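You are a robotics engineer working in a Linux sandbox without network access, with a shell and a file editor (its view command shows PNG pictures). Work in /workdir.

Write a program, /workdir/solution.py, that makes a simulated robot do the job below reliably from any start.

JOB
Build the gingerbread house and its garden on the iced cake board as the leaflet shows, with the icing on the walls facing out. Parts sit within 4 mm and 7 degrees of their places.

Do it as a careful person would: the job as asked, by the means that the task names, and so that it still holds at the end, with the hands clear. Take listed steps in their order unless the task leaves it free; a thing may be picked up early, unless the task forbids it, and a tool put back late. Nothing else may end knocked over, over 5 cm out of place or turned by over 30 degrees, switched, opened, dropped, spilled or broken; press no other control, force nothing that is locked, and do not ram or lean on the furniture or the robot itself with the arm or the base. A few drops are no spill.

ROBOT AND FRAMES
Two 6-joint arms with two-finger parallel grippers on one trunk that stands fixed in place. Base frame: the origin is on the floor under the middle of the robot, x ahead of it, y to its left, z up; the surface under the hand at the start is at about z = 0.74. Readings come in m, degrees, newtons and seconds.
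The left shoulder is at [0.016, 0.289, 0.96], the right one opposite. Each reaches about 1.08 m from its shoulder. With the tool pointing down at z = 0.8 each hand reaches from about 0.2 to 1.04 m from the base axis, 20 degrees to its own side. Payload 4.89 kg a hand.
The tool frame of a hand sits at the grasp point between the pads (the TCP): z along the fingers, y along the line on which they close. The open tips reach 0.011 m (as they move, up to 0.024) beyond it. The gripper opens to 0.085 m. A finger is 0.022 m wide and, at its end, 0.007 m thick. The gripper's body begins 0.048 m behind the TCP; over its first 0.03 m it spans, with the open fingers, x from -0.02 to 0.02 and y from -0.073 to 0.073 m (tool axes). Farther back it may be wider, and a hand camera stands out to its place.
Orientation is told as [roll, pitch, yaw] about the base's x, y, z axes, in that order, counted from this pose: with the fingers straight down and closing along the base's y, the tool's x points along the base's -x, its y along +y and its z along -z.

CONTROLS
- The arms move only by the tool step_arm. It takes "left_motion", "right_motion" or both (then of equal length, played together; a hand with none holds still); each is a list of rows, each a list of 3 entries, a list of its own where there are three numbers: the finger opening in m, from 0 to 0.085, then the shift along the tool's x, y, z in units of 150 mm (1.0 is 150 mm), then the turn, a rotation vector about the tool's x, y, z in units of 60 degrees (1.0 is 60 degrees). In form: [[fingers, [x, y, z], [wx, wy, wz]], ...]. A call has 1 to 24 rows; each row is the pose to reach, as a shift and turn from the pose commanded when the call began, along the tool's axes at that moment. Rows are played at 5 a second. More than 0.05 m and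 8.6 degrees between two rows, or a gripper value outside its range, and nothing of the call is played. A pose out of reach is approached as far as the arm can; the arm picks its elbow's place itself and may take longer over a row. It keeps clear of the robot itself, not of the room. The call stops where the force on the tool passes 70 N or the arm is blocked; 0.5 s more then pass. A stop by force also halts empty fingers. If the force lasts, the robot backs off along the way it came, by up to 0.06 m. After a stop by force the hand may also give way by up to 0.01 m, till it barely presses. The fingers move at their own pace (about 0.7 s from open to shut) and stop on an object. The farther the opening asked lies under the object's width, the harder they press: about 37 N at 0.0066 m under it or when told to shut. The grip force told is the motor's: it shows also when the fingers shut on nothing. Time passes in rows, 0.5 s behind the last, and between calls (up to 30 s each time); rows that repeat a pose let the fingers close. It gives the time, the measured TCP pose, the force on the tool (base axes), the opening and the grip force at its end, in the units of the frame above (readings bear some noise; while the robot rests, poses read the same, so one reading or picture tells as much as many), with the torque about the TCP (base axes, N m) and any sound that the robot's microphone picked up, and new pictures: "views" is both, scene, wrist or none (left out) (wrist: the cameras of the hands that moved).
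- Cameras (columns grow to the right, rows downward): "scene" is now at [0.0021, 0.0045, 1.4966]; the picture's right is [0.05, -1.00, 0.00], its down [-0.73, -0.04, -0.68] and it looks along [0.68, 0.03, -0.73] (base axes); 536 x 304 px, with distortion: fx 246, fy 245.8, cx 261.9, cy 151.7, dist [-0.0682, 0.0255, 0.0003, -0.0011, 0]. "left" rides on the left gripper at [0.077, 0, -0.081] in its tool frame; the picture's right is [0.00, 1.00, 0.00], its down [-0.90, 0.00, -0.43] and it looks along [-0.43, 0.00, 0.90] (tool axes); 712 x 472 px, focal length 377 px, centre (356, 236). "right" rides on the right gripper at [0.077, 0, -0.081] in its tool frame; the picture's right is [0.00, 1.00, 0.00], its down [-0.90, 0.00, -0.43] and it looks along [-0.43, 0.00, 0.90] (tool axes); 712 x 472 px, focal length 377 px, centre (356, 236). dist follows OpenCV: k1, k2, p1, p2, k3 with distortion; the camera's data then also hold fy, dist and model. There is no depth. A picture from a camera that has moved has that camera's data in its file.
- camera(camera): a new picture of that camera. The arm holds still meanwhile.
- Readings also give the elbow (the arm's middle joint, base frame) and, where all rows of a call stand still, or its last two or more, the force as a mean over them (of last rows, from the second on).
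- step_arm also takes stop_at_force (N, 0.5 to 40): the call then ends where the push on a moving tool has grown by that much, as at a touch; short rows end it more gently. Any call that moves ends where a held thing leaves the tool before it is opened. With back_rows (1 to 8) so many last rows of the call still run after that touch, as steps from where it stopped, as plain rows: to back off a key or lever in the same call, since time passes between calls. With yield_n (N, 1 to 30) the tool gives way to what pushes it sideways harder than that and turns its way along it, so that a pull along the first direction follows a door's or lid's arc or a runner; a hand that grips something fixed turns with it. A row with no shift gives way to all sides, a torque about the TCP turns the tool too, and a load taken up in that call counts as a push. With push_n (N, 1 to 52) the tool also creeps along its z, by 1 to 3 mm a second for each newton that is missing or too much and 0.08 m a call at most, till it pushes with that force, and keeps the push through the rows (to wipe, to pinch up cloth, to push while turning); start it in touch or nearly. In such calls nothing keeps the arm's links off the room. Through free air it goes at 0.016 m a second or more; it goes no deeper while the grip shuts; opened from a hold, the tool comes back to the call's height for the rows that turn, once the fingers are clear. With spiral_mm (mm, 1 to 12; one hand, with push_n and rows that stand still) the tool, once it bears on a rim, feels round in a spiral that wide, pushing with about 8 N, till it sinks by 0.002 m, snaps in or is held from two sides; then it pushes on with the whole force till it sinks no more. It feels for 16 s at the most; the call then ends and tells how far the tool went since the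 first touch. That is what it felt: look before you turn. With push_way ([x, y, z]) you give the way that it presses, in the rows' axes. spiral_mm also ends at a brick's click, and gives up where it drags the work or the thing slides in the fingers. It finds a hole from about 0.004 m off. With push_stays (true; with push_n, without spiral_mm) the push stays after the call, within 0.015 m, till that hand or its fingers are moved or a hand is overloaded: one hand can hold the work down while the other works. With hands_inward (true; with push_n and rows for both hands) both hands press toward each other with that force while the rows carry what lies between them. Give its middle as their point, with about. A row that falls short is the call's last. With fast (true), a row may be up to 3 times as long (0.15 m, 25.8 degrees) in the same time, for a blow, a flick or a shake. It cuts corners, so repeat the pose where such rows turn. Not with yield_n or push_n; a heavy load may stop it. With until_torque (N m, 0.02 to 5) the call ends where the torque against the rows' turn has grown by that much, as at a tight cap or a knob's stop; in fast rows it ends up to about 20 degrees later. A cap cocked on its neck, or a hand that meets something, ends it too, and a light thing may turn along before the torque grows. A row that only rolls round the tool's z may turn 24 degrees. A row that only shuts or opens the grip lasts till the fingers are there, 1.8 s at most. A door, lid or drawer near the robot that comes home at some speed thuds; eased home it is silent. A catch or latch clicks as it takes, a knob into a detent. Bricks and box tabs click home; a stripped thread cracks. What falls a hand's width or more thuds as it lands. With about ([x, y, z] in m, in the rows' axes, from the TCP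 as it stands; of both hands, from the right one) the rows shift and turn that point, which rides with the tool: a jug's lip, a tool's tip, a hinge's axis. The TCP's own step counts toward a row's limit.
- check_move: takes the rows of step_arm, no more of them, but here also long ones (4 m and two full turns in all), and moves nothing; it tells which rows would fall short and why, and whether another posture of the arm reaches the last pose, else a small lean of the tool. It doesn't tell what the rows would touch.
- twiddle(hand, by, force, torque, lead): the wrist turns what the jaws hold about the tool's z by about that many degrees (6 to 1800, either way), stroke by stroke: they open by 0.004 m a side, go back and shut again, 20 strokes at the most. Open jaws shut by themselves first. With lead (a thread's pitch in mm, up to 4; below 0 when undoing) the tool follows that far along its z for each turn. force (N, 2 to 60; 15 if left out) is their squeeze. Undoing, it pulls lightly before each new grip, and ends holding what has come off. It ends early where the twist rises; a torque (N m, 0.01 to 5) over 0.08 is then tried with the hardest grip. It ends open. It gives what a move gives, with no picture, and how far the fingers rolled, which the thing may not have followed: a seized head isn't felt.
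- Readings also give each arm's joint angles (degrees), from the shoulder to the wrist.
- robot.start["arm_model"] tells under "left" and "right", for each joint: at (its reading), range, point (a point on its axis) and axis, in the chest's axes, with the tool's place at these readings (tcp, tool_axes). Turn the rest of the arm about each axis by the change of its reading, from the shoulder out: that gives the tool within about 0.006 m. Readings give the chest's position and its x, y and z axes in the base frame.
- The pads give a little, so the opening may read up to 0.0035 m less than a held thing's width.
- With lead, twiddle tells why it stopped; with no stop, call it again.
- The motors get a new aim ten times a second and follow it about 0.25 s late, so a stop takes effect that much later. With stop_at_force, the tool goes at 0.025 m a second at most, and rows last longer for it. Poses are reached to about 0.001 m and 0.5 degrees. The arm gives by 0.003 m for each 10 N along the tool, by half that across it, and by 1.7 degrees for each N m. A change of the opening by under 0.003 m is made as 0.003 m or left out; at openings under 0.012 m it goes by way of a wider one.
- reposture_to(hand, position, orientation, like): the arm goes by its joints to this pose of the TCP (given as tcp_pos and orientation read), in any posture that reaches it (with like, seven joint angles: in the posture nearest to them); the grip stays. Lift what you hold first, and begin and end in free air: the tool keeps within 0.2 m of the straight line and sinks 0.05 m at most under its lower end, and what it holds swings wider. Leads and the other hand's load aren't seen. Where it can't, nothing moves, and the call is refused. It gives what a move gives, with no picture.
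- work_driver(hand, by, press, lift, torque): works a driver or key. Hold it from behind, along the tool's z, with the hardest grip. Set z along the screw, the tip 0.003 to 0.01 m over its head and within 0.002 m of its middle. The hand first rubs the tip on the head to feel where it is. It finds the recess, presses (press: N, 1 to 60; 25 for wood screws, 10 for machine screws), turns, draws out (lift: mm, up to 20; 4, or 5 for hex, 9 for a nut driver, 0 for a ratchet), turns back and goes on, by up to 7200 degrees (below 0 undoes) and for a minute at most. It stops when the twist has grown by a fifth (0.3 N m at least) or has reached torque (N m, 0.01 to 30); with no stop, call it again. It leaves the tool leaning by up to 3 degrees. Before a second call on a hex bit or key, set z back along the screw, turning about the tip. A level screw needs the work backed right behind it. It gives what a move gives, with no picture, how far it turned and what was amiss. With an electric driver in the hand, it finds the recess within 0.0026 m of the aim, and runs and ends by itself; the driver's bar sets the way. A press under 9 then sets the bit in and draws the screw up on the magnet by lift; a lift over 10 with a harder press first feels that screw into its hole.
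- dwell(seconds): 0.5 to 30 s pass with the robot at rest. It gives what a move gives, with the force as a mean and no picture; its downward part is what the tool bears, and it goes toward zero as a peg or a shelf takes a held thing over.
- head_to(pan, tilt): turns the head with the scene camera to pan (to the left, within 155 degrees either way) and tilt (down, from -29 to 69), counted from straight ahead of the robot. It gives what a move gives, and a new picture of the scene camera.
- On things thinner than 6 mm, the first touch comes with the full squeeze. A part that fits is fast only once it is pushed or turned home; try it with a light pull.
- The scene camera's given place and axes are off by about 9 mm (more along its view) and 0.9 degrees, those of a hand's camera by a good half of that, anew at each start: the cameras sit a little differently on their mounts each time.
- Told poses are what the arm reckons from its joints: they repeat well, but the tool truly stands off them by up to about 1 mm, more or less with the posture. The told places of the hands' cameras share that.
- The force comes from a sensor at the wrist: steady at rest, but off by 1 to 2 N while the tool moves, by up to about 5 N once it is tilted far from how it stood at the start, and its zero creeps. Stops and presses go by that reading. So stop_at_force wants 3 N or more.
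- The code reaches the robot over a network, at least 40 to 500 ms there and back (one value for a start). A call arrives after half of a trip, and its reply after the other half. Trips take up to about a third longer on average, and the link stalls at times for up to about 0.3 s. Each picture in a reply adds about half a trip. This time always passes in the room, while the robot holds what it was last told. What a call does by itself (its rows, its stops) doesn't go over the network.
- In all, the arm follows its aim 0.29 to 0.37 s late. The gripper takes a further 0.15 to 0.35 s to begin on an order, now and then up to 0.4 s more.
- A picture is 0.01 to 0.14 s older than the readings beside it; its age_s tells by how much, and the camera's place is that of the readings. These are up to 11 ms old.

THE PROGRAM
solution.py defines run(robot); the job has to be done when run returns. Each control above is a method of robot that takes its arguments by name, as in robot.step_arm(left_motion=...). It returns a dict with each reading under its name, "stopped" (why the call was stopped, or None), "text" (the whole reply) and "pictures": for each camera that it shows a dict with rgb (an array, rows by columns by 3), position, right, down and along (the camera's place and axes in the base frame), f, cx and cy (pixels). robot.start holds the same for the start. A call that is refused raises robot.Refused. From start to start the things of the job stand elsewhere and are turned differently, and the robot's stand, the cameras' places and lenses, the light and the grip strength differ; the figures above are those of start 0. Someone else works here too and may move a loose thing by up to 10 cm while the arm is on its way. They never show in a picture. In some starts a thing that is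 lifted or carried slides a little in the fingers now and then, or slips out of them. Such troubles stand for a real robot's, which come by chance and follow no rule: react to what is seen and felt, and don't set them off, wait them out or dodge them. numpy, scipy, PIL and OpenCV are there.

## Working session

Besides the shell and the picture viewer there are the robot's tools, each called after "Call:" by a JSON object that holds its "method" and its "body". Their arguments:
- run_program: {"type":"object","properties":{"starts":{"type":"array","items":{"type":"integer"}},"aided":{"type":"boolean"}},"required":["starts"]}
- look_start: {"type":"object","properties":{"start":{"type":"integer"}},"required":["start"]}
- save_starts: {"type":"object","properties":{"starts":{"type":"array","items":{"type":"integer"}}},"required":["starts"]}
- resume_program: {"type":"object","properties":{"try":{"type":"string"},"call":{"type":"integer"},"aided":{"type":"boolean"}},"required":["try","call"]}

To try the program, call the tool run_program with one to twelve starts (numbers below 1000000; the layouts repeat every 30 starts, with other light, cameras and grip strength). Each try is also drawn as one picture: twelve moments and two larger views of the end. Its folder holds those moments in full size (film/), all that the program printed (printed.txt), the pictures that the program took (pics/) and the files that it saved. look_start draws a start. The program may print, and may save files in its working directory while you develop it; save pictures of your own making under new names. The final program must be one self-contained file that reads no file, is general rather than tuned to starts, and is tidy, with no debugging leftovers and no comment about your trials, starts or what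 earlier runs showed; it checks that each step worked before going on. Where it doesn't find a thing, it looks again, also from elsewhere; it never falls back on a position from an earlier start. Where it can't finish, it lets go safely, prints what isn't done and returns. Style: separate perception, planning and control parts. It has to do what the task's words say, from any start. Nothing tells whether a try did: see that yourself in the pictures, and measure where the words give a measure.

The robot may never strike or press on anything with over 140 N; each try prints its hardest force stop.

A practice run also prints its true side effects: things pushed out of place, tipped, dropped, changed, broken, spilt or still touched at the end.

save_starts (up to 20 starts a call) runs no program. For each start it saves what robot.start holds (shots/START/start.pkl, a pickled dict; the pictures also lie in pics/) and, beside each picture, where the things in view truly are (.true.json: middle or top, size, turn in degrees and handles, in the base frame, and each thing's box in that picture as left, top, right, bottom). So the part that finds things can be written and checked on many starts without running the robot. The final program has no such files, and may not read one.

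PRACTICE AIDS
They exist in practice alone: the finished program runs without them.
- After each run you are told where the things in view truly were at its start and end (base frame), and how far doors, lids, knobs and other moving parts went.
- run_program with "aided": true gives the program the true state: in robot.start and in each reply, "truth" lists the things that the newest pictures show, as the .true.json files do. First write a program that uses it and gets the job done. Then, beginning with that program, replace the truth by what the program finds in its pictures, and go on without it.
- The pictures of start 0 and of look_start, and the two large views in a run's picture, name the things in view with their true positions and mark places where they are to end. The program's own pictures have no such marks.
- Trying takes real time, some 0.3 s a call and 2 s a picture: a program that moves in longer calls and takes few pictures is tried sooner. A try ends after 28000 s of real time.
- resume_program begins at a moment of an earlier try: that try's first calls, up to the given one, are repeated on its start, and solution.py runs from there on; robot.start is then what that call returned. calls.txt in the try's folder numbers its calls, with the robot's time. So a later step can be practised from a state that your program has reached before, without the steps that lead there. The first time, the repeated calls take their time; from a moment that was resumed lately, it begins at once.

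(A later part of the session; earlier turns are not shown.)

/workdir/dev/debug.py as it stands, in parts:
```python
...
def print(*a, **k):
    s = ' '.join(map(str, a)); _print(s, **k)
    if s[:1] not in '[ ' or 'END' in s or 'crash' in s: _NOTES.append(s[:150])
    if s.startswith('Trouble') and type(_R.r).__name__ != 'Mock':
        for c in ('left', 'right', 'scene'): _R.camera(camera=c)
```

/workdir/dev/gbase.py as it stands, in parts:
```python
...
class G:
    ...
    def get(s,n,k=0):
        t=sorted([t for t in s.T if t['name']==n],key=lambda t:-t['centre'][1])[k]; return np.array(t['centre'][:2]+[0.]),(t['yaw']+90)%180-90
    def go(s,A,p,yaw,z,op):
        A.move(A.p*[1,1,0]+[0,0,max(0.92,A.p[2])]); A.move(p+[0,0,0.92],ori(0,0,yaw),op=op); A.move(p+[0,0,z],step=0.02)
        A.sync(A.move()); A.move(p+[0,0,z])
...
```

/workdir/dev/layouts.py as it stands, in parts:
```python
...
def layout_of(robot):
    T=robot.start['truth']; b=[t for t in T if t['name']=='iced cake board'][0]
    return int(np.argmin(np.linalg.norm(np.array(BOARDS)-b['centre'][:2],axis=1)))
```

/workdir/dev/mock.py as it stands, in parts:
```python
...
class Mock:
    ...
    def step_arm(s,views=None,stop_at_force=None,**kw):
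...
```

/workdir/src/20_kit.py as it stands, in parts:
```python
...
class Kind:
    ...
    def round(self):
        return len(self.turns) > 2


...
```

```bash
cd /workdir; cat src/38_world* src/40_planning*
```

```text
class World:
    """What is known of the table: the board, the parts yet to use and those built in."""

    def __init__(self):
        self.kinds = make_kinds()
        self.places = make_places(self.kinds)
        self.board = Body(board_shape(), None)
        self.stock, self.holders, self.built = [], [], {}

    @property
    def table_z(self):
        return self.board.pose[2, 3] - BOARD_HEIGHT * MM

    def site(self):
        return [self.board, *self.built.values()]

    def site_freedom(self, millimetres, degrees):
        """How the board may slide on the table."""
        return Freedom((millimetres, millimetres, 0.05), (0.01, 0.01, degrees),
                       (self.board.pose, self.site()))

    def scene(self):
        return [*self.site(), *self.holders, *self.stock]

    def spares(self, kind):
        return [part for part in self.stock if part.kind is kind]

    def slots(self, kind):
        return [holder.pose for holder in self.holders if holder.shape is kind.holder]

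    def supports(self, place):
        return [self.built[support] for support in place.supports]

    def carries(self, place):
        return any(place in other.supports for other in self.built)

    def vacant(self):
        return [place for place in self.places if place not in self.built]

    def lacking(self, kind):
        """How many parts of a kind have yet to be found."""
        return sum(place.kind is kind for place in self.vacant()) - len(self.spares(kind))

    def seat(self, place):
        """Where a part has to go, given how the parts that carry it really stand."""
        planned = self.board.pose @ place.pose
        if not place.supports or not all(support in self.built for support in place.supports):
            return planned
        cloud, joints, moved = apply(planned, place.kind.shape.cloud), [], []
        for support in place.supports:
            actual = self.built[support].pose
            ideal = nearest_turn(support.kind, self.board.pose @ support.pose, actual)
            near = cKDTree(apply(ideal, support.kind.shape.cloud)).query(cloud)[0] < 4 * MM
            joints.append(cloud[near].mean(0) + 10 * MM * np.array([X, Y, -X, -Y]))
            moved.append(apply(actual @ inverse(ideal), joints[-1]))
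        joints, moved = np.vstack(joints), np.vstack(moved)
        a, b = joints - joints.mean(0), moved - moved.mean(0)
        twist = np.degrees(np.arctan2(np.cross(a, b)[:, 2].sum(), np.sum(a * b)))
        return pose(moved.mean(0)) @ turn(Z, twist) @ pose(-joints.mean(0)) @ planned

    def misfit(self, place, part):
        """How far (mm, degrees) a part is from its place on the board."""
        ideal = nearest_turn(part.kind, self.board.pose @ place.pose, part.pose)
        middle = pose(part.shape.middle)
        distance, angle = gap(ideal @ middle, part.pose @ middle)
        return distance / MM, angle

    def fits(self, place, part):
        distance, angle = self.misfit(place, part)
        return distance < TOLERANCE[0] and angle < TOLERANCE[1]

    def build_in(self, place, part):
        self.stock.remove(part)
        self.built[place] = part

    def take_out(self, place):
        self.stock.append(self.built.pop(place))

    def accept(self, place):
        """Counts a part that already sits in a place as built in. True if the place is filled."""
        for part in self.spares(place.kind):
            if self.fits(place, part):
                self.build_in(place, part)
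        return place in self.built


def nearest_turn(kind, target, actual):
    """Of the poses that are as good as the target for this kind, the nearest to the actual one."""
    if kind.round:
        return pose(target[:3, 3], swing(actual[:3, 2], target[:3, 2]) @ actual[:3, :3])
    return min((target @ turn(Z, angle) for angle in kind.turns), key=lambda t: gap(t, actual)[1])


def board_candidate(views, shape, centre, reach, height):
    """Where the lawn seems to lie, but for a half turn; None if it doesn't show."""
    if not views:
        return None
    carving = Carving(views, centre, reach, 6 * MM)
    found = carving.candidates([Body(shape, pose(Z * height))], range(0, 180, 3), 1)
    return found[0][1] @ pose(Z * height) if found and found[0][0] > 0.3 else None


def board_guesses(views, board):
    """Both ways round, where the views show the board near its known pose."""
    found = board_candidate(views, board.shape, board.pose[:2, 3], 0.3, board.pose[2, 3])
    return [(board.pose if found is None else found) @ turn(Z, angle) for angle in (0, 180)]


def fit_cameras(seen, bodies, scene, freedoms, reaches, millimetres):
    """Fits bodies to the views that each arm has seen, and with them how its camera sits."""
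    views = sum(seen.values(), [])
    mounts = [Freedom(millimetres, millimetres / 8, (arm.mount.pose, [arm.mount]),
                      *((view.pose, [view]) for view in own)) for arm, own in seen.items()]
    postures = [own_freedom(view, 0.4, 0.06) for view in views]
    fit(views, bodies, scene, freedoms + mounts + postures, reaches)


def keep_best(attempt, starts, things, least):
    """Leaves things as the best attempt put them; if none scored the least, as they were."""
    def restore(frames):
        for thing, frame in zip(things, frames):
            thing.pose = frame

    results = [(least, [thing.pose for thing in things])]
    for start in starts:
        restore(results[0][1])
        results.append((attempt(start), [thing.pose for thing in things]))
    score, frames = max(results, key=lambda result: result[0])
    restore(frames)
    return score > least


def between_pads(hold, grip):
    """A part's pose in the tool frame, once the pads have squared it up and centred it."""
    pad = shift(z=tip_reach(grip.width) - 10)
    error = inverse(pad) @ hold @ grip.frame @ pad
    error = pose(error[:3, 3] * (1, 0, 1), spin(turn_vector(error[:3, :3]) * Y))
    return pad @ error @ inverse(grip.frame @ pad)


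def hold_freedom(tool, width, part, scale):
    """How a held part can slide and turn between the pads."""
    pad, roll = tool @ shift(z=tip_reach(width) - 10), 4 if width > 16.5 else 0.5
    return Freedom(scale * np.array([3, 0.6, 3]), scale * np.array([0.8, 3, roll]), (pad, [part]))


def find_in_hand(views, arm, scene):
    """Fits a held part, which may have slid in the fingers; gives how well it then matches."""
    part, known = arm.load, arm.load.pose

    def fitted(slide, pitch, scale, reaches, bonus=0.0):
        part.pose, freedom = known, hold_freedom(arm.pose, arm.width, part, scale)
        freedom.advance(np.array([0, 0, slide * MM, 0, np.radians(pitch), 0]) / freedom.spread)
        fit(views, [part], scene, [freedom], reaches)
        return agreement(views, [part], scene) * coverage(views, part, scene) + bonus, part.pose

    results = [fitted(0, 0, 0.25, (4, 2), bonus=0.06)]
    for slide, pitch in ((0, 0), (5, 0), (-5, 0), (10, 0), (3, 9), (3, -9), (8, 18), (8, -18)):
        results.append(fitted(slide, pitch, 1, (10, 6, 4, 2)))
        if max(score for score, _ in results) > 0.65:
            break
    score, part.pose = max(results, key=lambda result: result[0])
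    return score
# ======================================================================================
# Planning
# ======================================================================================

ROLL_LIMIT = 166        # degrees that the wrist may roll either way
AMPLE = 40              # clearances are counted in millimetres, and only up to this
HEADROOM = 125          # over the table, where it isn't known what stands on it
HOVER = 12              # a carried part first stops so far short of meeting anything


class Kinematics:
    """The reach and the bulk of one arm, elbow up."""

    def __init__(self, model, chest):
        points = apply(chest, np.array(model["point"]))
        axes = np.array(model["axis"]) @ chest[:3, :3].T
        wrist = points[5] + axes[5] * ((points[6] - points[5]) @ axes[5])
        self.base = points[0]
        joints = np.array([points[1], points[3], points[4], wrist]) - self.base
        self.offsets = joints @ axes[1]
        in_plane = joints - np.outer(self.offsets, axes[1])
        self.upper, self.fore, self.wrist = np.linalg.norm(np.diff(in_plane, axis=0), axis=1)
        self.hand = np.linalg.norm(apply(chest, np.array(model["tcp"])) - wrist)

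    def posture(self, position, direction):
        """The wrist's middle, the normal of the arm's plane, and the wrist's forward axis."""
        wrist = position - self.hand * direction - self.base
        aside = np.arcsin(np.clip(self.offsets[3] / np.hypot(*wrist[:2]), -1, 1))
        normal = bearing(np.degrees(np.arctan2(wrist[1], wrist[0]) - aside) + 90)
        return wrist, normal, unit(np.cross(direction, normal))

    def roll(self, frame):
        forward = self.posture(frame[:3, 3], frame[:3, 2])[2]
        return np.degrees(np.arctan2(-forward @ frame[:3, 1], -forward @ frame[:3, 0]))

    def tool(self, position, direction, roll):
        """The tool's pose for a place, a direction of the fingers and a roll of the wrist."""
        forward = self.posture(position, direction)[2]
        axes = np.array([-forward, np.cross(forward, direction), direction]).T
        return pose(position, axes) @ turn(Z, -roll)

    def forearm_end(self, frame):
        wrist, normal, forward = self.posture(frame[:3, 3], frame[:3, 2])
        return wrist - self.wrist * forward - self.offsets[3] * normal, normal

    def slack(self, frame):
        """How many millimetres farther the arm could stretch with its elbow still bent."""
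        return (self.upper + self.fore - np.linalg.norm(self.forearm_end(frame)[0])) / MM - 6

    def reaches(self, frame):
        end, normal = self.forearm_end(frame)
        return (self.slack(frame) > 0 and np.linalg.norm(end) > 0.16
                and abs(frame[:3, 2] @ normal) < 0.93 and abs(self.roll(frame)) < ROLL_LIMIT + 6)

    def spheres(self, frame):
        """Centres and radii of spheres that fill the arm."""
        end, normal = self.forearm_end(frame)
        span = np.linalg.norm(end)
        along = (span ** 2 + self.upper ** 2 - self.fore ** 2) / (2 * span)
        out = np.sqrt(max(0, self.upper ** 2 - along ** 2))
        elbow = along * unit(end) + out * np.cross(unit(end), normal)
        inner, outer, _, last = np.outer(self.offsets, normal)
        wrist = frame[:3, 3] - self.hand * frame[:3, 2] - self.base
        links = [(inner, elbow + inner, 0.075, 6), (elbow + outer, end + outer, 0.055, 9),
                 (end + outer, end + last, 0.06, 4), (end + last, wrist, 0.06, 3),
                 (wrist, wrist + 0.07 * frame[:3, 2], 0.05, 3)]
        centres = np.vstack([np.linspace(a, b, count) for a, b, _, count in links]) + self.base
        return centres, np.concatenate([[radius] * count for *_, radius, count in links])


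def box_distance(points, opening):
    """The distance (mm) of each point, given in the tool frame, from the hand."""
    low, high = hand_boxes(opening)
    x, y, z = np.ascontiguousarray(points.T / MM, np.float32)
    squares = sum((values - np.clip(values, low[:, k, None], high[:, k, None])) ** 2
                  for k, values in enumerate((x, np.abs(y), z)))
    return np.sqrt(squares.min(0))


@dataclass
class Stance:
    """An arm at a pose, as something to keep clear of."""
    kinematics: Kinematics
    frame: np.ndarray
    opening: float

    def spheres(self):
        centres, radii = self.kinematics.spheres(self.frame)
        hand = apply(self.frame, hand_shape(self.opening).cloud)
        return np.vstack([centres, hand]), np.r_[radii, np.zeros(len(hand))]


class Room:
    """The free space for one arm: over the table, round the things on it, and not behind them."""

    def __init__(self, world, kinematics, stances=(), without=(), extra=()):
        self.kinematics, self.table_z = kinematics, world.table_z
        bodies = [body for body in [*world.scene(), *extra] if body not in without]
        points = np.vstack([body.cloud() for body in bodies])
        self.points = points[points[:, 2] > world.table_z + TRAY_HEIGHT * MM]
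        self.tree = cKDTree(self.points)
        spheres = [stance.spheres() for stance in stances] + [(np.zeros((1, 3)), [0])]
        self.centres, self.radii = (np.concatenate(column) for column in zip(*spheres))
        outline = np.vstack([body.cloud()[::7] for body in [world.board, *world.holders]])
        self.lanes = np.arange(-1, 1, 0.02)
        sideways = np.maximum(0, np.abs(self.lanes[:, None] - outline[:, 1]) - 0.08)
        self.back = np.max(outline[:, 0] - np.minimum(sideways, 0.04), axis=1) + 0.055
        self.back += np.maximum(0, np.abs(self.lanes - world.board.pose[1, 3]) - 0.33) * 2

    def before_back(self, points):
        """How far (m) points are from the leaflet's space, which leans back behind the kit."""
        height = points[:, 2] - self.table_z
        ahead = np.interp(points[:, 1], self.lanes, self.back) + 0.3 * height - points[:, 0]
        return np.maximum(ahead, height - 0.3)

    def clearance(self, frame, opening, load=None, headroom=TRAY_HEIGHT):
        """The least room (mm) round an arm at a pose; load is a cloud in the tool frame."""
        floor = self.table_z + headroom * MM
        local = apply(inverse(frame), self.points)
        local = local[(local[:, 2] < 0.065) & (np.abs(local[:, 1]) < 0.115)
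                      & (np.abs(local[:, 0] - 0.02) < 0.12)]
        centres, radii = self.kinematics.spheres(frame)
        corners = apply(frame, hand_shape(opening).corners)
        to_other = cdist(centres, self.centres) - self.radii
        beside = box_distance(apply(inverse(frame), self.centres), opening) * MM - self.radii
        gaps = [box_distance(local, opening) * MM, corners[:, 2] - floor,
                self.before_back(corners) + 0.01, self.before_back(centres) - radii + 0.01,
                self.tree.query(centres, distance_upper_bound=0.13)[0] - radii - 0.01,
                (centres[:, 2] - radii)[3:] - floor - 0.01,
                to_other.min(1) - radii - 0.02, beside - 0.02]
        if load is not None:
            load = apply(frame, load)
            to_other = cdist(load[::6], self.centres) - self.radii
            gaps += [self.tree.query(load, distance_upper_bound=AMPLE * MM)[0],
                     load[:, 2] - floor, self.before_back(load) + 0.01, to_other - 0.01]
        return min(np.min(values, initial=AMPLE * MM) for values in gaps) / MM


def sweep(kinematics, start, end, step):
    """Poses along a straight line; the wrist rolls the way that stays within its limits."""
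    rolls = kinematics.roll(start), kinematics.roll(end)

    def at(share):
        place, direction = (start[:3, k] + share * (end[:3, k] - start[:3, k]) for k in (3, 2))
        return kinematics.tool(place, unit(direction), rolls[0] + share * (rolls[1] - rolls[0]))

    probes = [at(share) for share in np.linspace(0, 1, 9)]
    distance, angle = np.max([gap(a, b) for a, b in zip(probes, probes[1:])], axis=0) * 8
    count = int(max(distance / (step * MM), angle / (step * 0.17))) + 1
    return [at((k + 1) / count) for k in range(count)]


def route(room, start, goal, openings, load, headroom):
    """The corners of the lowest free way up from start, across and down to goal; or None."""
    kinematics = room.kinematics
    ends = [(frame[:2, 3], min(3, 0.7 * room.clearance(frame, opening, load) - 1))
            for frame, opening in zip((start, goal), openings)]

    def free(a, b):
        frames = sweep(kinematics, a, b, 22)
        opening = openings[1] if b is goal else max(openings)
        floor = TRAY_HEIGHT if a is start else headroom
        for frame in frames[1::2] + frames[::2]:
            wanted = min(18, *(least + 250 * np.linalg.norm(frame[:2, 3] - place)
                               for place, least in ends))
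            if (not kinematics.reaches(frame)
                    or room.clearance(frame, opening, load, floor) < wanted):
                return False
        return True

    def above(frame, height):
        frame = pose(Z * max(0, height - frame[2, 3])) @ frame
        inward = unit((kinematics.base - frame[:3, 3]) * (1, 1, 0))
        return pose(inward * 1.3 * MM * max(0, 4 - kinematics.slack(frame))) @ frame

    lowest = min(start[2, 3], goal[2, 3])
    highest = max(start[2, 3], goal[2, 3], room.table_z + headroom * MM + 0.2)
    for inward in (0, 0.1, 0.2):
        for height in np.arange(lowest, highest + 0.13, 0.025):
            up, over = above(start, height), above(goal, height)
            across = sweep(kinematics, up, over, 22)
            middle = [pose(-inward * X) @ across[len(across) // 2]] * (inward > 0)
            corners = [start, up, *middle, over, goal]
            legs = [(a, b) for a, b in zip(corners, corners[1:]) if np.any(a != b)]
            if all(free(a, b) for a, b in legs):
                return [b for _, b in legs]
    return None


def load_cloud(shape, hold):
    """A held shape as a thin cloud in the tool frame."""
    return apply(hold, np.vstack([shape.corners, shape.cloud[thinned(shape.cloud, 7 * MM)]]))


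def stand_off(part_shape, grip):
    """How far (mm) a hand backs off from a grip for its tips to be well clear of the part."""
    points = apply(inverse(grip.frame), part_shape.cloud) / MM
    return tip_reach(grip.width) - points[np.abs(points[:, 0]) < 25, 2].min() + 18


def wide(grip):
    """The opening with which the fingers come to a grip and leave it."""
    return min(FULLY_OPEN, grip.width + 14)


@dataclass
class Plan:
    arm: object
    part: Part
    origin: np.ndarray  # the part's pose before it is picked up
    grip: Grip
    place: Place
    turn: float         # which of the equal poses at the place the part is to take
    cost: float
    watched: bool = False


def pose_cost(room, frames, opening):
    """What speaks against an arm's taking these poses; infinite if it can't."""
    kinematics = room.kinematics
    if not all(kinematics.reaches(f) and abs(kinematics.roll(f)) < ROLL_LIMIT for f in frames):
        return np.inf
    clearance = min(room.clearance(frame, opening) for frame in frames)
    slack = min(kinematics.slack(frame) for frame in frames)
    if clearance < 0.5 or slack < 6:
        return np.inf
    return 8 / clearance + 25 / slack + (kinematics.roll(frames[0]) / 150) ** 4


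def choose_plan(world, arms, place, failures):
    """The arm, part and grip that suit both the picking up and the putting in; or None."""
    best, seat, kind = None, world.seat(place), place.kind
    for arm, part in itertools.product(arms, world.spares(kind)):
        room, roll = Room(world, arm.kinematics, without=[part]), arm.kinematics.roll
        detour = (6 * np.linalg.norm((part.middle() - arm.kinematics.base) * (0.3, 1, 0))
                  + 6 * np.linalg.norm(part.middle() - seat[:3, 3]))
        for grip in sorted(kind.grips, key=lambda grip: grip.cost):
            fixed = detour + grip.cost + 4 * failures.count((arm, grip))
            bound = (best.cost if best else np.inf) - fixed
            if bound <= 0:
                continue
            back, pick = shift(z=-stand_off(kind.shape, grip)), part.pose @ grip.frame
            picking = pose_cost(room, [pick, pick @ back, shift(z=40) @ pick], wide(grip))
            for angle in kind.turns if picking < bound else ():
                put, hover = (seat @ shift(z=height) @ turn(Z, angle) @ grip.frame
                              for height in (0, kind.entry + HOVER))
                cost = picking + abs(roll(pick) - roll(put)) / 200
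                if cost < bound:
                    cost += pose_cost(room, [put, put @ back, hover], wide(grip))
                if cost < bound:
                    best, bound = Plan(arm, part, part.pose, grip, place, angle, cost + fixed), cost
    return best


def looking_at(target, azimuth, elevation, distance):
    """The pose of a hand camera that looks along a bearing and down at a target."""
    cosine, sine, _ = bearing(elevation)
    along, right = cosine * bearing(azimuth) - sine * Z, bearing(azimuth + 90)
    return pose(target - distance * along, np.array([right, np.cross(along, right), along]).T)


def insight(camera, part, scene, freedom):
    """What a camera's view of a part would tell about the unknowns of a freedom."""
    outline = Outline(camera, part, [*scene, part])
    rows = freedom.columns(outline, *outline.gradients())
    return (rows.T * outline.weight) @ rows / 16


def doubt(part, freedom, information):
    """The mean square (mm) by which a part's corners would then still be in doubt."""
    arms = apply(inverse(freedom.groups[0][0]), part.corners())
    rows = np.vstack([np.hstack([np.tile(axis, (len(arms), 1)), np.cross(arms, axis)])
                      for axis in (X, Y, Z)]) * freedom.spread / MM
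    return np.sum(rows.T * np.linalg.solve(np.eye(6) + information, rows.T)) / len(arms)


def viewpoints(room, arm, scene, plan, part_poses):
    """Tool poses, the best first, from which an arm can watch the other one put a part in."""
    stages = []
    for frame in part_poses:
        part, tool = Body(plan.part.kind.shape, frame), frame @ plan.grip.frame
        hand = Body(hand_shape(round(plan.grip.width)), tool)
        freedom = hold_freedom(tool, plan.grip.width, part, 1)
        camera = Camera(plan.arm.lens, tool @ plan.arm.mount.pose, [hand])
        stages.append((part, hand, freedom, 0.3 * insight(camera, part, scene, freedom)))
    target = np.mean([part.middle() for part, *_ in stages], axis=0)

    def worth(frame):
        if not (room.kinematics.reaches(frame) and room.clearance(frame, FULLY_OPEN) > 20):
            return 0
        eye, own_hand = frame @ arm.mount.pose, Body(hand_shape(FULLY_OPEN), frame)
        left = sum(doubt(part, freedom, known
                         + insight(Camera(arm.lens, eye, [hand, own_hand]), part, scene, freedom))
                   for part, hand, freedom, known in stages)
        aim, way = unit(target - eye[:3, 3]) @ eye[:3, 2], gap(frame, arm.pose)[0]
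        return max(0, aim) ** 4 / np.sqrt(left) / (1 + 0.6 * way + 0.1 * (way > 0))

    options = [(worth(arm.pose), arm.pose)]
    for azimuth, elevation in itertools.product(range(-140, 141, 20), (22, 34, 48)):
        for distance in (0.22, 0.26, 0.31, 0.38):
            eye = looking_at(target, azimuth, elevation, distance)
            frame = eye @ inverse(arm.mount.pose)
            if arm.outward * (eye[1, 3] - target[1]) > -0.2:
                options.append((worth(frame), frame))
                if options[-1][0]:
                    break
    return [frame for score, frame in sorted(options, key=lambda option: -option[0]) if score]
```

```bash
cd /workdir; cat dev/g7.py dev/gbase.py; head -c 1500 dev/layouts.py; echo; cat dev/debug.py; cat dev/pinch.py; ls runs | tail -30
```

```text
COND=[(35,0,19.85),(35,1,19.85),(28.4,0,19.85),(28.4,1,19.85),(24,0,19.85),(24,1,19.85)]
def run(robot):
    g=G(robot); n=layout_of(robot); pre,e,ask=COND[n%len(COND)]; rng=np.random.default_rng(n)
    p,y=g.get('wafer chimney'); g.go(g.R,p,y+60 if y<0 else y-60,0.817,0.035)
    t=sorted([t for t in g.T if t['name']=='roof panel'],key=lambda t:-t['centre'][1])[0]; a=np.radians(t['yaw'])
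    g.go(g.L,np.array(t['centre'][:2]+[0.])+.0064*np.array([-np.sin(a),np.cos(a),0]),(t['yaw']+90)%180-90,0.782,0.036)
    out=[]; ev=[]
    for k in range(45):
        L=[];R=[]; last=0
        for c in range(3):
            d=rng.uniform(-.4,.4); off=e*(-1)**c if c<2 else 0
            for w,o in ((pre+d,last),(pre+d,off),(pre+d,off),(pre+d,off),(pre+d,off),(ask,off),(ask,off),(ask,off)):
                R.append([w/1000,[0,o/150,0],[0,0,0]]); L.append([(w+1)/1000,[0,o/150,0],[0,0,0]])
            last=off
        o=robot.step_arm(left_motion=L,right_motion=R)
        out.append(f"{o['right_opening']*1000:.1f}/{o['right_gripper_force']}|{o['left_opening']*1000:.1f}/{o['left_gripper_force']}")
        if o.get('heard') or o['stopped']:
            ev.append((k,o.get('heard'),(o['stopped'] or '')[8:30]))
            if o.get('heard'):
                T=robot.camera(camera='right')['truth']; T=T['things'] if isinstance(T,dict) else T
                if not [t for t in T if t['name']=='wafer chimney' and t['centre'][2]>0]: ev.append('CHIMNEY'); break
    print(n,pre,e,ask,'calls',len(out),ev[-6:],out[:2],out[-2:])
import numpy as np, cv2, pickle
from scipy.spatial.transform import Rotation as Rot
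R0=np.diag([-1.,1,-1])
def ori(r,p,y): return Rot.from_euler('xyz',[r,p,y],degrees=True).as_matrix()@R0
CAM=np.array([0.077,0,-0.081])
class Arm:
    def __init__(s,robot,h):
        s.r=robot; s.h=h; s.sync(robot.start); s.open=0.085
    def sync(s,d):
        s.p=np.array(d[s.h+'_tcp_pos']); s.R=ori(*d[s.h+'_orientation'])
    def move(s,p=None,R=None,op=None,step=0.04,hold=0,**kw):
        p=s.p if p is None else np.array(p,float); R=s.R if R is None else R
        if op is not None: s.open=op
        w=Rot.from_matrix(s.R.T@R).as_rotvec(); d=p-s.p
        n=int(max(1,np.ceil(np.linalg.norm(d)/step),np.ceil(np.degrees(np.linalg.norm(w))/8)))
        if n>20:
            s.move(s.p+d/2,s.R@Rot.from_rotvec(w/2).as_matrix(),step=step)
            return s.move(p,R,step=step,hold=hold,**kw)
        rows=[[s.open,list(s.R.T@d*min(k,n)/n/0.15),list(np.degrees(w)*min(k,n)/n/60)] for k in range(1,n+1+hold)]
        o=s.r.step_arm(**{s.h+'_motion':rows},**kw)
        s.p,s.R=p,R
        if o['stopped']: print('STOP',o['stopped']); s.sync(o)
        elif np.linalg.norm(np.array(o[s.h+'_tcp_pos'])-p)>0.003: print('SHORT',p,o[s.h+'_tcp_pos'],o['text'][:300]); s.sync(o)
        return o
    def look(s,cam,R,name):
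        o=s.move(np.array(cam)-R@CAM,R,hold=2,views='wrist')

        pickle.dump(o,open(name+'.pkl','wb'))
        return o
ALONG=np.array([-0.4305,0,0.9026])
class G:
    def __init__(s,robot):
        s.r=robot; s.L=Arm(robot,'left'); s.R=Arm(robot,'right'); s.T=robot.start['truth']
    def get(s,n,k=0):
        t=sorted([t for t in s.T if t['name']==n],key=lambda t:-t['centre'][1])[k]; return np.array(t['centre'][:2]+[0.]),(t['yaw']+90)%180-90
    def go(s,A,p,yaw,z,op):
        A.move(A.p*[1,1,0]+[0,0,max(0.92,A.p[2])]); A.move(p+[0,0,0.92],ori(0,0,yaw),op=op); A.move(p+[0,0,z],step=0.02)
        A.sync(A.move()); A.move(p+[0,0,z])
    def seq(s,a,b):
        n=max(len(a),len(b)); a=a+a[-1:]*(n-len(a)); b=b+b[-1:]*(n-len(b))
        o=s.r.step_arm(left_motion=[[w/1000,[0,0,0],[0,0,0]] for w in a],right_motion=[[w/1000,[0,0,0],[0,0,0]] for w in b])
        s.L.open=a[-1]/1000; s.R.open=b[-1]/1000; st=o['stopped'] or ''
        return [f"{o[h+'_opening']*1000:.1f}/{o[h+'_gripper_force']}"+'S'*(h+' hand' in st)+str(o.get('heard') or '') for h in('left','right')]
    def trial(s,name,sets):
        P=[[],[]]
        for pa,a,pb,b,n in sets:
            out=[]
            for k in range(n):
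                s.seq([pa],[pb]); out.append(s.seq(list(np.atleast_1d(a)),list(np.atleast_1d(b))))
            P[0].append(f'{name[0]} {pa} {np.round(a,2)} '+' '.join(o[0] for o in out)); P[1].append(f'{name[1]} {pb} {np.round(b,2)} '+' '.join(o[1] for o in out))
        s.seq([pa+4],[pb+4])
        for x,y in zip(*P): print(x,'    ',y)
BOARDS=[[0.659, 0.027], [0.711, 0.103], [0.503, 0.032], [0.687, -0.085], [0.694, 0.028], [0.755, 0.097], [0.565, 0.016], [0.553, 0.082], [0.642, 0.03], [0.585, 0.027], [0.594, 0.081], [0.722, 0.083], [0.709, -0.027], [0.575, 0.037], [0.624, 0.058], [0.55, -0.024], [0.546, -0.018], [0.63, -0.02], [0.607, -0.013], [0.573, -0.057], [0.491, 0.122], [0.654, 0.084], [0.497, 0.003], [0.644, 0.033], [0.679, 0.084], [0.686, 0.035], [0.544, 0.08], [0.663, 0.046], [0.601, -0.036], [0.58, -0.068]]
def layout_of(robot):
    T=robot.start['truth']; b=[t for t in T if t['name']=='iced cake board'][0]
    return int(np.argmin(np.linalg.norm(np.array(BOARDS)-b['centre'][:2],axis=1)))



# ---- practice-only logging ----
import pickle as _pk, time as _tm
np.set_printoptions(precision=1, suppress=True, linewidth=200)
def _six(T): return np.r_[T[:3, 3] * 1000, np.degrees(turn_vector(T[:3, :3]))]
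class _Rec:
    def __init__(s, r):
        s.r = r; s.start = r.start; s.Refused = r.Refused; s.n = 0; s.t = 0
        s.f = None; s.log = []; s.put('start', {}, r.start)
    def put(s, name, kw, o):
        s.log.append((s.n, name, {k: (v[-1], len(v)) if k.endswith('motion') else v for k, v in kw.items()}, {**{k: v for k, v in o.items() if k not in ('text',)}, 'pictures': {c: {k: v for k, v in p.items() if k != 'rgb'} for c, p in (o.get('pictures') or {}).items()}}))
    def __getattr__(s, name):
        def call(**kw):
            o = getattr(s.r, name)(**kw); s.n += 1; s.t = o.get('time_s', s.t); s.put(name, kw, o)
            for c, p in (o.get('pictures') or {}).items(): p['tag'] = f'{s.n:03d}_{c}'
            if o.get('stopped') or o.get('heard'): _log('   !', (o.get('stopped') or '')[:90], o.get('heard'), o.get('left_force'), o.get('right_force'))
            return o
        return call
_R = None; _SN = []
def _log(*a): print(f'[{_R.n} {_R.t:.0f}s c{_tm.process_time():.0f}]', *a, flush=True)
def _after(cls, name, f):
    old = getattr(cls, name)
    def new(s, *a, **k):
        r = old(s, *a, **k); f(s, r, *a, **k); return r
    setattr(cls, name, new)
def _snap(b, label, views):
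    w = b.world; b = _B.crew
    ent = (label, [(v.tag, v.pose, v.neutral, [(next(o for o in range(86) if hand_boxes(o)[0][0, 1] * MM >= h.shape.solids[0].vertices[:, 1].min() - 1e-6), h.pose) for h in v.hands]) for v in views], w.board.pose,
           [(p.kind.name, p.pose, 'built') for p in w.built.values()] + [(p.kind.name, p.pose, 'held' if any(a.load is p for a in b.arms) else 'stock') for p in w.stock],
           [(next(k.name for k in w.kinds.values() if k.holder is h.shape), h.pose) for h in w.holders])
    _SN.append(ent)
def _v(s, r, picture, frame, neutral, *a, **k): s.tag = picture.get('tag'); s.neutral = neutral
_after(View, '__init__', _v)
def _cal(b, r, arm, seen, d): _log('calib', arm.side, _six(inverse(pose([.077, 0, -.081], np.array([[0, 1, 0], [-.9026, 0, -.4305], [-.4305, 0, .9026]]).T)) @ arm.mount.pose), 'board', _six(b.world.board.pose), round(agreement(seen[arm], [b.world.board], [b.world.board]), 2)); _snap(b, 'calib', seen[arm])
_after(Surveyor, 'calibrate', _cal)
def _se(b, r, cs, *a, **k):
    for c in cs:
        views = c.views; centre = c.grid.mean((0, 1))[:2]
        sc = b.world.scene(); _log('search', len(views), ' '.join(f'{p.kind.name[:6]}:{merit(views, p, sc):.2f}' for p in b.world.stock if np.abs(p.middle()[:2] - centre).max() < .26)); _snap(b, 'search', views)
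_after(Surveyor, 'take_stock', _se)
def _su(b, r):
    for p in b.world.stock: print('   ', p.kind.name, p.middle() * 1000, _six(p.pose)[3:])
_after(Surveyor, 'survey', _su)
_cp = choose_plan
def choose_plan(world, arms, place, parts, *a, **k):
    global _PL
    p = _PL = _cp(world, arms, place, parts, *a, **k)
    if p: _log('PLAN', world.places.index(place), place.kind.name, p.arm.side, 'lean', round(np.degrees(np.arccos(np.clip(-p.grip.frame[2, 2], -1, 1)))), 'at', p.grip.frame[:3, 3] * 1000, 'rolls', round(p.arm.kinematics.roll(p.part.pose @ p.grip.frame)), round(p.arm.kinematics.roll(world.seat(place) @ turn(Z, p.turn) @ p.grip.frame)), 'cost', round(p.cost, 1))
    return p
_after(Arm, 'fingers', lambda s, r, o: o < s.width + .5 and o < 33 and s.squeeze + (o < 13) > .9 and _log('   fingers', round(o, 2), round(s.width, 1), s.squeeze))
def _vw(b, r, arm): b.lastview = r
_after(Crew, 'view', _vw)
_pi = Arm.pinch
def _pinch(s, grip):
    if _PL and not _B.crew.other(s).load:
        sc = _B.world.scene(); v = [_B.crew.lastview]; _snap(_B, 'pick ' + _PL.part.kind.name, v)
        _log('   pick agr', round(agreement(v, [_PL.part], sc), 2), 'cov', round(coverage(v, _PL.part, sc), 2), 'err', _six(inverse(_PL.part.pose @ grip.frame) @ s.pose))
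    return _pi(s, grip)
Arm.pinch = _pinch
def _me(b, views, arms, *a, **k):
    w = b.world; sc = w.scene(); p = _PL.part if _PL else None; _snap(b, 'measure ' + (p.kind.name if p else ''), views)
    if p not in sc or len(arms) < 2: return
    _log('   rel', _six(inverse(nearest_turn(p.kind, w.seat(_PL.place), p.pose)) @ p.pose), 'slid', _six(_PL.arm.hold @ _PL.grip.frame) if _PL.arm.load else np.array(w.misfit(_PL.place, p)),
         'agr', *[f'{agreement([v], [p], sc):.2f}' for v in views], 'cov', f'{coverage(views, p, sc):.2f}', 'board', *[f'{agreement([v], [w.board], sc):.2f}' for v in views], 'off', *[f'{np.linalg.norm(a.offset[:3, 3]) * 1000:.1f}' for a in arms])
_after(Surveyor, 'measure', _me)
_LV = []
def _la(b, r, *a): _LV.append(r); del _LV[:-2]
_after(Crew, 'look_around', _la)
def _in(b, r):
    w = b.world; v = sum(_LV, []); _snap(b, 'inspect', v); sc = w.scene()
    _log('inspect', len(v), ' '.join('%s:%.1f/%.1f/%.2f' % (p.kind.name[:6], *w.misfit(pl, p), coverage(v, p, sc)) for pl, p in w.built.items()))
_after(Surveyor, 'inspect', _in)
_after(Surveyor, 'follow_board', lambda b, r, arm: (_snap(b, 'follow', _LV[-1]), print('Followed board', _six(b.world.board.pose))))
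def _bi(b, r, *a):
    global _B; _B = b
_after(Builder, '__init__', _bi)
_run = run; _PL = None
def run(robot):
    global _R
    _R = _Rec(robot)
    try: _run(_R)
    except BaseException:
        if (type(robot).__name__ == 'Mock'): raise
        import traceback; print(traceback.format_exc()); _NOTES.append(traceback.format_exc()[-300:])
    _log('END built', len(_B.world.built))
    if not (type(robot).__name__ == 'Mock'):
        import zlib, base64
        z = base64.b85encode(zlib.compress(_pk.dumps((_R.log, _SN)), 9)).decode()
        for i in range(0, len(z), 4000): _print('@@' + z[i:i + 4000])
        _print((' ' * 500 + '\n') * 8 + '\n'.join(_NOTES[-14:]), flush=True)
_NOTES = []; _print = print
def print(*a, **k):
    s = ' '.join(map(str, a)); _print(s, **k)
    if s[:1] not in '[ ' or 'END' in s or 'crash' in s: _NOTES.append(s[:150])
    if s.startswith('Trouble') and type(_R.r).__name__ != 'Mock':
        for c in ('left', 'right', 'scene'): _R.camera(camera=c)
"""all pinches of runs: kind, pre-opening, ask, reading, force"""
import sys; _b=sys.argv[1:]; sys.argv=sys.argv[:1]; __name__='x'
exec(open('/workdir/dev/tr.py').read())
rows=[]
for r in runs(_b):
    log,SN,get=load(r); last={'left':85,'right':85}; lastw=dict(last)
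    for n,name,kw,o in log:
        if name!='step_arm': continue
        for h in last:
            if h+'_motion' in kw:
                ask=kw[h+'_motion'][0][0]*1000
                if ask<last[h]-1 and np.abs(kw[h+'_motion'][0][1]).max()<1e-6 and kw[h+'_motion'][1]<=3:
                    rows.append((r,n,h,round(last[h],2),round(lastw[h],1),round(ask,2),round(o[h+'_opening']*1000,1),o[h+'_gripper_force'],o.get('heard')))
                last[h]=ask; lastw[h]=o[h+'_opening']*1000
pickle.dump(rows,open('/tmp/pinch.pkl','wb'))
from collections import defaultdict
D=defaultdict(list)
for r in rows: D[r[5],r[3]].append(r)
for k in sorted(D):
    a=np.array([(x[6],x[7]) for x in D[k]]); print(k,len(a),'w',a[:,0].min(),np.median(a[:,0]),a[:,0].max(),'F',np.percentile(a[:,1],[0,10,50,90,100]),[x[:3] for x in D[k] if x[8]])
017_start115
017_start116
017_start117
017_start118
017_start119
017_start120
017_start121
017_start122
017_start124
017_start125
017_start126
017_start127
018_start128
018_start129
018_start130
018_start131
018_start132
018_start133
018_start134
018_start135
018_start136
018_start137
018_start138
018_start139
019_start0
019_start1
019_start2
019_start3
019_start4
019_start5
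```

```bash
cd /workdir; cat > dev/g8.py <<'E'

COND=[14,7.5,4.5]
def run(robot):
    g=G(robot); n=layout_of(robot); pre=COND[n%len(COND)]; rng=np.random.default_rng(n)
    p,y=g.get('wafer chimney'); g.go(g.R,p,y+60 if y<0 else y-60,0.817,0.035)
    t=sorted([t for t in g.T if t['name']=='roof panel'],key=lambda t:-t['centre'][1])[0]; a=np.radians(t['yaw'])
    g.go(g.L,np.array(t['centre'][:2]+[0.])+.0064*np.array([-np.sin(a),np.cos(a),0]),(t['yaw']+90)%180-90,0.782,0.036)
    def call(h,w,dy=0): return robot.step_arm(**{h+'_motion':[[w/1000,[0,dy/150,0],[0,0,0]]]*2})
    live={'right':21,'left':22}; last={'right':0,'left':0}; D={'right':[],'left':[]}; end={}
    for k in range(110):
        for h,W in list(live.items()):
            w=W+pre+rng.uniform(-.4,.4); off=rng.uniform(-1.1,1.1)
            o1=call(h,w); o2=call(h,w,off-last[h]); last[h]=off; o=call(h,W-1.15)
            D[h].append((round(w,2),round(o2[h+'_opening']*1000,1),round(off,2),round(o[h+'_opening']*1000,1),o[h+'_gripper_force'],int(bool(o['stopped'])),o[h+'_force'],o['time_s']-o2['time_s'],o[h+'_tcp_pos']))
            if any(x.get('heard') for x in (o1,o2,o)): end[h]=(k,[x.get('heard') for x in (o1,o2,o)],D[h][-1][:7]); del live[h]
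    print('@@',repr(D)); print((' '*500+'\n')*8)
    print(n,pre,end)
    for h in D:
        a=np.array([d[:6] for d in D[h]]); print(h,len(a),'stops',a[:,5].sum(),'F',np.percentile(a[:,4],[0,10,50,90,100]).round(1),'w',[round(float(np.median(c)),1) for c in np.array_split(a[:,3],min(5,len(a)))])
E
cat dev/gbase.py dev/layouts.py dev/g8.py > solution.py; python -c "import solution"; cat dev/tr.py dev/show.py
```

```text
"""estimates against the truth in aided runs"""
import sys; _a=sys.argv[1:]; _n=__name__; __name__='x'
exec(open('/workdir/dev/show.py').read()); __name__=_n
NM={'ridge bar':'chocolate ridge bar','chimney':'wafer chimney','lollipop':'swirl lollipop'}
def truth_of(log,calls,name,mid):
    nm='gumdrop' if 'gumdrop' in name else NM.get(name,name); T=[]
    for c in calls:
        t=log[c][3].get('truth') or []
        T+=[x for x in (t['things'] if isinstance(t,dict) else t) if x['name']==nm]
    T=[t for t in T if np.linalg.norm(np.array(t['centre'])-mid)<.015]
    return min(T,key=lambda t:np.linalg.norm(np.array(t['centre'])-mid)) if T else None
def runs(a): return [os.path.basename(d) for p in a for d in sorted(glob.glob(f'/workdir/runs/{p}*')) if '@@' in open(d+'/printed.txt').read()]
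if __name__=='__main__':
    E={}
    for r in runs(_a):
        log,SN,get=load(r)
        for label,vs,bp,parts,holders in SN:
            if not label.startswith('measure'): continue
            calls=[int(v[0].split('_')[0]) for v in vs]
            for n,p,s in parts:
                if s!='held': continue
                mid=apply(p,K[n].shape.middle); t=truth_of(log,calls,n,mid); tb=truth_of(log,calls,'iced cake board',bp[:3,3])
                if t is None: continue
                e=(mid-t['centre'])*1000; tilt=np.degrees(np.arccos(min(1,p[2,2]))); E.setdefault(n,[]).append([*e,tilt-t['tilt']])
                if np.hypot(*e[:2])>2 or abs(tilt-t['tilt'])>2.5: print(r,calls,n,e,'tilt',round(tilt,1),t['tilt'])
    for n,e in E.items(): e=np.array(e); print(f'{n:16}',len(e),'mean',e.mean(0),'sd',e.std(0),'max',np.abs(e).max(0))
"""python dev/show.py RUN|mock.pkl call [call..] : overlays of snapshots"""
import sys,zlib,base64,os
exec(open('/workdir/dev/lib.py').read())
K=make_kinds(); BS=board_shape()
def load(src):
    if src.endswith('.pkl'):
        store,SN=pickle.load(open(src,'rb'))
        return None,SN,lambda tag:dict(rgb=cv2.imdecode(store[tag],1)[:,:,::-1],f=376.8,cx=356.,cy=236.)
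    d=glob.glob(f'/workdir/runs/{src}*')[0]
    z=''.join(l[2:].strip() for l in open(d+'/printed.txt') if l.startswith('@@'))
    log,SN=pickle.loads(zlib.decompress(base64.b85decode(z)))
    files={c:sorted(glob.glob(f'{d}/pics/*_{c}.png'),key=lambda f:int(os.path.basename(f).split('_')[0])) for c in('left','right','scene')}; m={}
    for n,name,kw,o in log:
        for c in o['pictures']:
            if files[c]: m[f'{n:03d}_{c}']=files[c].pop(0)
    get=lambda tag:loadpic(m[tag]); get.files=m
    return log,SN,get
def rebuild(ent,get):
    label,vs,bp,parts,holders=ent
    board=Body(BS,bp); ps=[Part(K[n].shape,p,K[n]) for n,p,s in parts]; hs=[Body(K[n].holder,p) for n,p in holders]
    views=[View(get(t),p,ne,[Body(hand_shape(o),q) for o,q in hands]) for t,p,ne,hands in vs]
    for p,(n,_,s) in zip(ps,parts): p.state=s
    for v,e in zip(views,vs): v.tag=e[0]
    return views,board,ps,hs
if __name__=='__main__':
    log,SN,get=load(sys.argv[1]); ims=[]; sc=float(os.environ.get('SC',1)); crop=os.environ.get('CROP')
    for want in map(int,sys.argv[2:]):
        ent=min((e for e in SN if e[1]),key=lambda e:abs(max(int(v[0].split('_')[0]) for v in e[1])-want))
        views,board,ps,hs=rebuild(ent,get); print(ent[0],[v.tag for v in views])
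        f=[p for p in ps if p.state=='held'] or [p for p in ps if p.state=='built'][-1:] or [board]
        for v in views: ims.append(draw(v,[] if os.environ.get('RAW') else [board]+ps,[board]+ps+hs,sc,(f[0].middle(),*map(int,crop.split(','))) if crop else None))
    cv2.imwrite('/workdir/v/a.png',pack(ims,int(os.environ.get('COLS',2))))
```

Call:
{"method": "run_program", "body": {"starts": [0,1,2,3,4,5,100,101,102,103,104,105], "aided": true}}

```text
start 0: the program ran to its end; ended at 1067 s after 670 calls; force stops 0; side effects: house roof is still touched; house chimney is still touched; picture: runs/020_start0/film.png
truly, at the start (base frame, m): iced cake board middle [0.659, 0.027, 0.752], turned -173.0 degrees; side wall middle [0.634, 0.385, 0.781], turned -93.0 degrees; side wall middle [0.684, 0.382, 0.781], turned -93.0 degrees; door gable middle [0.743, 0.379, 0.799], turned -93.0 degrees; window gable middle [0.803, 0.376, 0.799], turned -93.0 degrees; roof panel middle [0.561, 0.389, 0.761], turned -93.0 degrees; roof panel middle [0.59, -0.28, 0.761], turned -90.0 degrees; chocolate ridge bar middle [0.652, 0.259, 0.763], turned -93.0 degrees; gumdrop middle [0.695, -0.33, 0.777], turned -90.0 degrees; gumdrop middle [0.695, -0.18, 0.777], turned -90.0 degrees; gumdrop middle [0.695, -0.28, 0.777], turned -90.0 degrees; wafer chimney middle [0.695, -0.23, 0.785], turned -90.0 degrees; swirl lollipop middle [0.696, -0.38, 0.794], turned -90.0 degrees; low tree half middle [0.76, -0.195, 0.78], turned -90.0 degrees; tall tree half middle [0.81, -0.195, 0.789], turned -90.0 degrees; low tree half middle [0.76, -0.28, 0.78], turned -90.0 degrees
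truly, at the end (base frame, m): iced cake board middle [0.659, 0.027, 0.752], turned -173.0 degrees; side wall middle [0.634, 0.385, 0.781], turned -93.0 degrees; side wall middle [0.684, 0.382, 0.781], turned -93.0 degrees; door gable middle [0.744, 0.379, 0.799], turned -93.0 degrees; window gable middle [0.803, 0.376, 0.799], turned -93.0 degrees; roof panel middle [0.56, 0.389, 0.761], turned -93.0 degrees; roof panel middle [0.59, -0.28, 0.761], turned -90.0 degrees; chocolate ridge bar middle [0.652, 0.259, 0.763], turned -93.0 degrees; gumdrop middle [0.695, -0.33, 0.777], turned -90.0 degrees; gumdrop middle [0.695, -0.18, 0.777], turned -90.0 degrees; gumdrop middle [0.695, -0.28, 0.777], turned -90.0 degrees; wafer chimney middle [0.695, -0.23, 0.786], turned -86.0 degrees; swirl lollipop middle [0.697, -0.38, 0.794], turned -90.0 degrees; low tree half middle [0.76, -0.195, 0.78], turned -90.0 degrees; tall tree half middle [0.81, -0.195, 0.789], turned -90.0 degrees; low tree half middle [0.76, -0.28, 0.78], turned -90.0 degrees
                                                                                                                                                                                                                                                                                                                                             
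                                                                                                                                                                                                                                                                                                                                                                                                                                                                                                                    
                                                                                                                                                                                                                                                                                                                                                                                                                                                                                                                    
                                                                                                                                                                                                                                                                                                                                                                                                                                                                                                                    
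                                                                                                                                                                                                                                                                                                                                                                                                                                                                                                                    

0 14 {}
right 110 stops 0.0 F [0.  0.  0.1 2.3 3.2] w [20.4, 20.4, 20.4, 20.4, 20.4]
left 110 stops 0.0 F [0.6 0.9 1.6 2.7 3.1] w [21.6, 21.6, 21.6, 21.6, 21.6]

start 1: the program ran to its end; ended at 1064 s after 670 calls; force stops 0; side effects: house roof is still touched; picture: runs/020_start1/film.png
truly, at the start (base frame, m): iced cake board middle [0.711, 0.103, 0.752], turned -2.0 degrees; side wall middle [0.678, 0.405, 0.781], turned -90.0 degrees; side wall middle [0.728, 0.405, 0.781], turned -90.0 degrees; door gable middle [0.788, 0.405, 0.799], turned -90.0 degrees; window gable middle [0.848, 0.405, 0.799], turned -90.0 degrees; roof panel middle [0.605, 0.405, 0.761], turned -90.0 degrees; roof panel middle [0.659, -0.205, 0.761], turned 83.0 degrees; chocolate ridge bar middle [0.788, 0.282, 0.763], turned 110.0 degrees; gumdrop middle [0.745, -0.28, 0.777], turned -90.0 degrees; gumdrop middle [0.745, -0.13, 0.777], turned -90.0 degrees; gumdrop middle [0.745, -0.23, 0.777], turned -90.0 degrees; wafer chimney middle [0.745, -0.18, 0.785], turned -90.0 degrees; swirl lollipop middle [0.746, -0.33, 0.794], turned -90.0 degrees; low tree half middle [0.81, -0.145, 0.78], turned -90.0 degrees; tall tree half middle [0.86, -0.145, 0.789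], turned -90.0 degrees; low tree half middle [0.81, -0.23, 0.78], turned -90.0 degrees
truly, at the end (base frame, m): iced cake board middle [0.711, 0.103, 0.752], turned -2.0 degrees; side wall middle [0.678, 0.405, 0.781], turned -90.0 degrees; side wall middle [0.728, 0.405, 0.781], turned -90.0 degrees; door gable middle [0.788, 0.405, 0.799], turned -90.0 degrees; window gable middle [0.848, 0.405, 0.799], turned -90.0 degrees; roof panel middle [0.604, 0.405, 0.761], turned -90.0 degrees; roof panel middle [0.659, -0.205, 0.761], turned 83.0 degrees; chocolate ridge bar middle [0.788, 0.282, 0.763], turned 110.0 degrees; gumdrop middle [0.745, -0.28, 0.777], turned -90.0 degrees; gumdrop middle [0.745, -0.13, 0.777], turned -90.0 degrees; gumdrop middle [0.745, -0.23, 0.777], turned -90.0 degrees; wafer chimney middle [0.745, -0.181, 0.785], turned -86.0 degrees; swirl lollipop middle [0.747, -0.33, 0.794], turned -90.0 degrees; low tree half middle [0.81, -0.145, 0.78], turned -90.0 degrees; tall tree half middle [0.86, -0.145, 0.789], turned -90.0 degrees; low tree half middle [0.81, -0.23, 0.78], turned -90.0 degrees
                                                                                                                                                                                                                                                                                                                                            
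                                                                                                                                                                                                                                                                                                                                                                                                                                                                                                                    
                                                                                                                                                                                                                                                                                                                                                                                                                                                                                                                    
                                                                                                                                                                                                                                                                                                                                                                                                                                                                                                                    
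                                                                                                                                                                                                                                                                                                                                                                                                                                                                                                                    

1 7.5 {}
right 110 stops 0.0 F [0.  0.  0.1 0.7 2.5] w [20.5, 20.5, 20.5, 20.5, 20.5]
left 110 stops 0.0 F [0.7 0.8 1.9 2.7 3.7] w [21.7, 21.7, 21.7, 21.7, 21.7]

start 2: the program ran to its end; ended at 952 s after 670 calls; force stops 0; side effects: house roof is still touched; house chimney is still touched; picture: runs/020_start2/film.png
truly, at the start (base frame, m): iced cake board middle [0.503, 0.032, 0.752], turned -89.0 degrees; side wall middle [0.481, 0.373, 0.781], turned -87.0 degrees; side wall middle [0.531, 0.376, 0.781], turned -87.0 degrees; door gable middle [0.591, 0.38, 0.799], turned -87.0 degrees; window gable middle [0.651, 0.383, 0.799], turned -87.0 degrees; roof panel middle [0.409, 0.369, 0.761], turned -87.0 degrees; roof panel middle [0.472, -0.349, 0.761], turned -87.0 degrees; chocolate ridge bar middle [0.586, 0.262, 0.763], turned -62.0 degrees; gumdrop middle [0.545, -0.33, 0.777], turned -90.0 degrees; gumdrop middle [0.545, -0.18, 0.777], turned -90.0 degrees; gumdrop middle [0.545, -0.28, 0.777], turned -90.0 degrees; wafer chimney middle [0.545, -0.23, 0.785], turned -90.0 degrees; swirl lollipop middle [0.546, -0.38, 0.794], turned -90.0 degrees; low tree half middle [0.61, -0.195, 0.78], turned -90.0 degrees; tall tree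 half middle [0.66, -0.195, 0.789], turned -90.0 degrees; low tree half middle [0.61, -0.28, 0.78], turned -90.0 degrees
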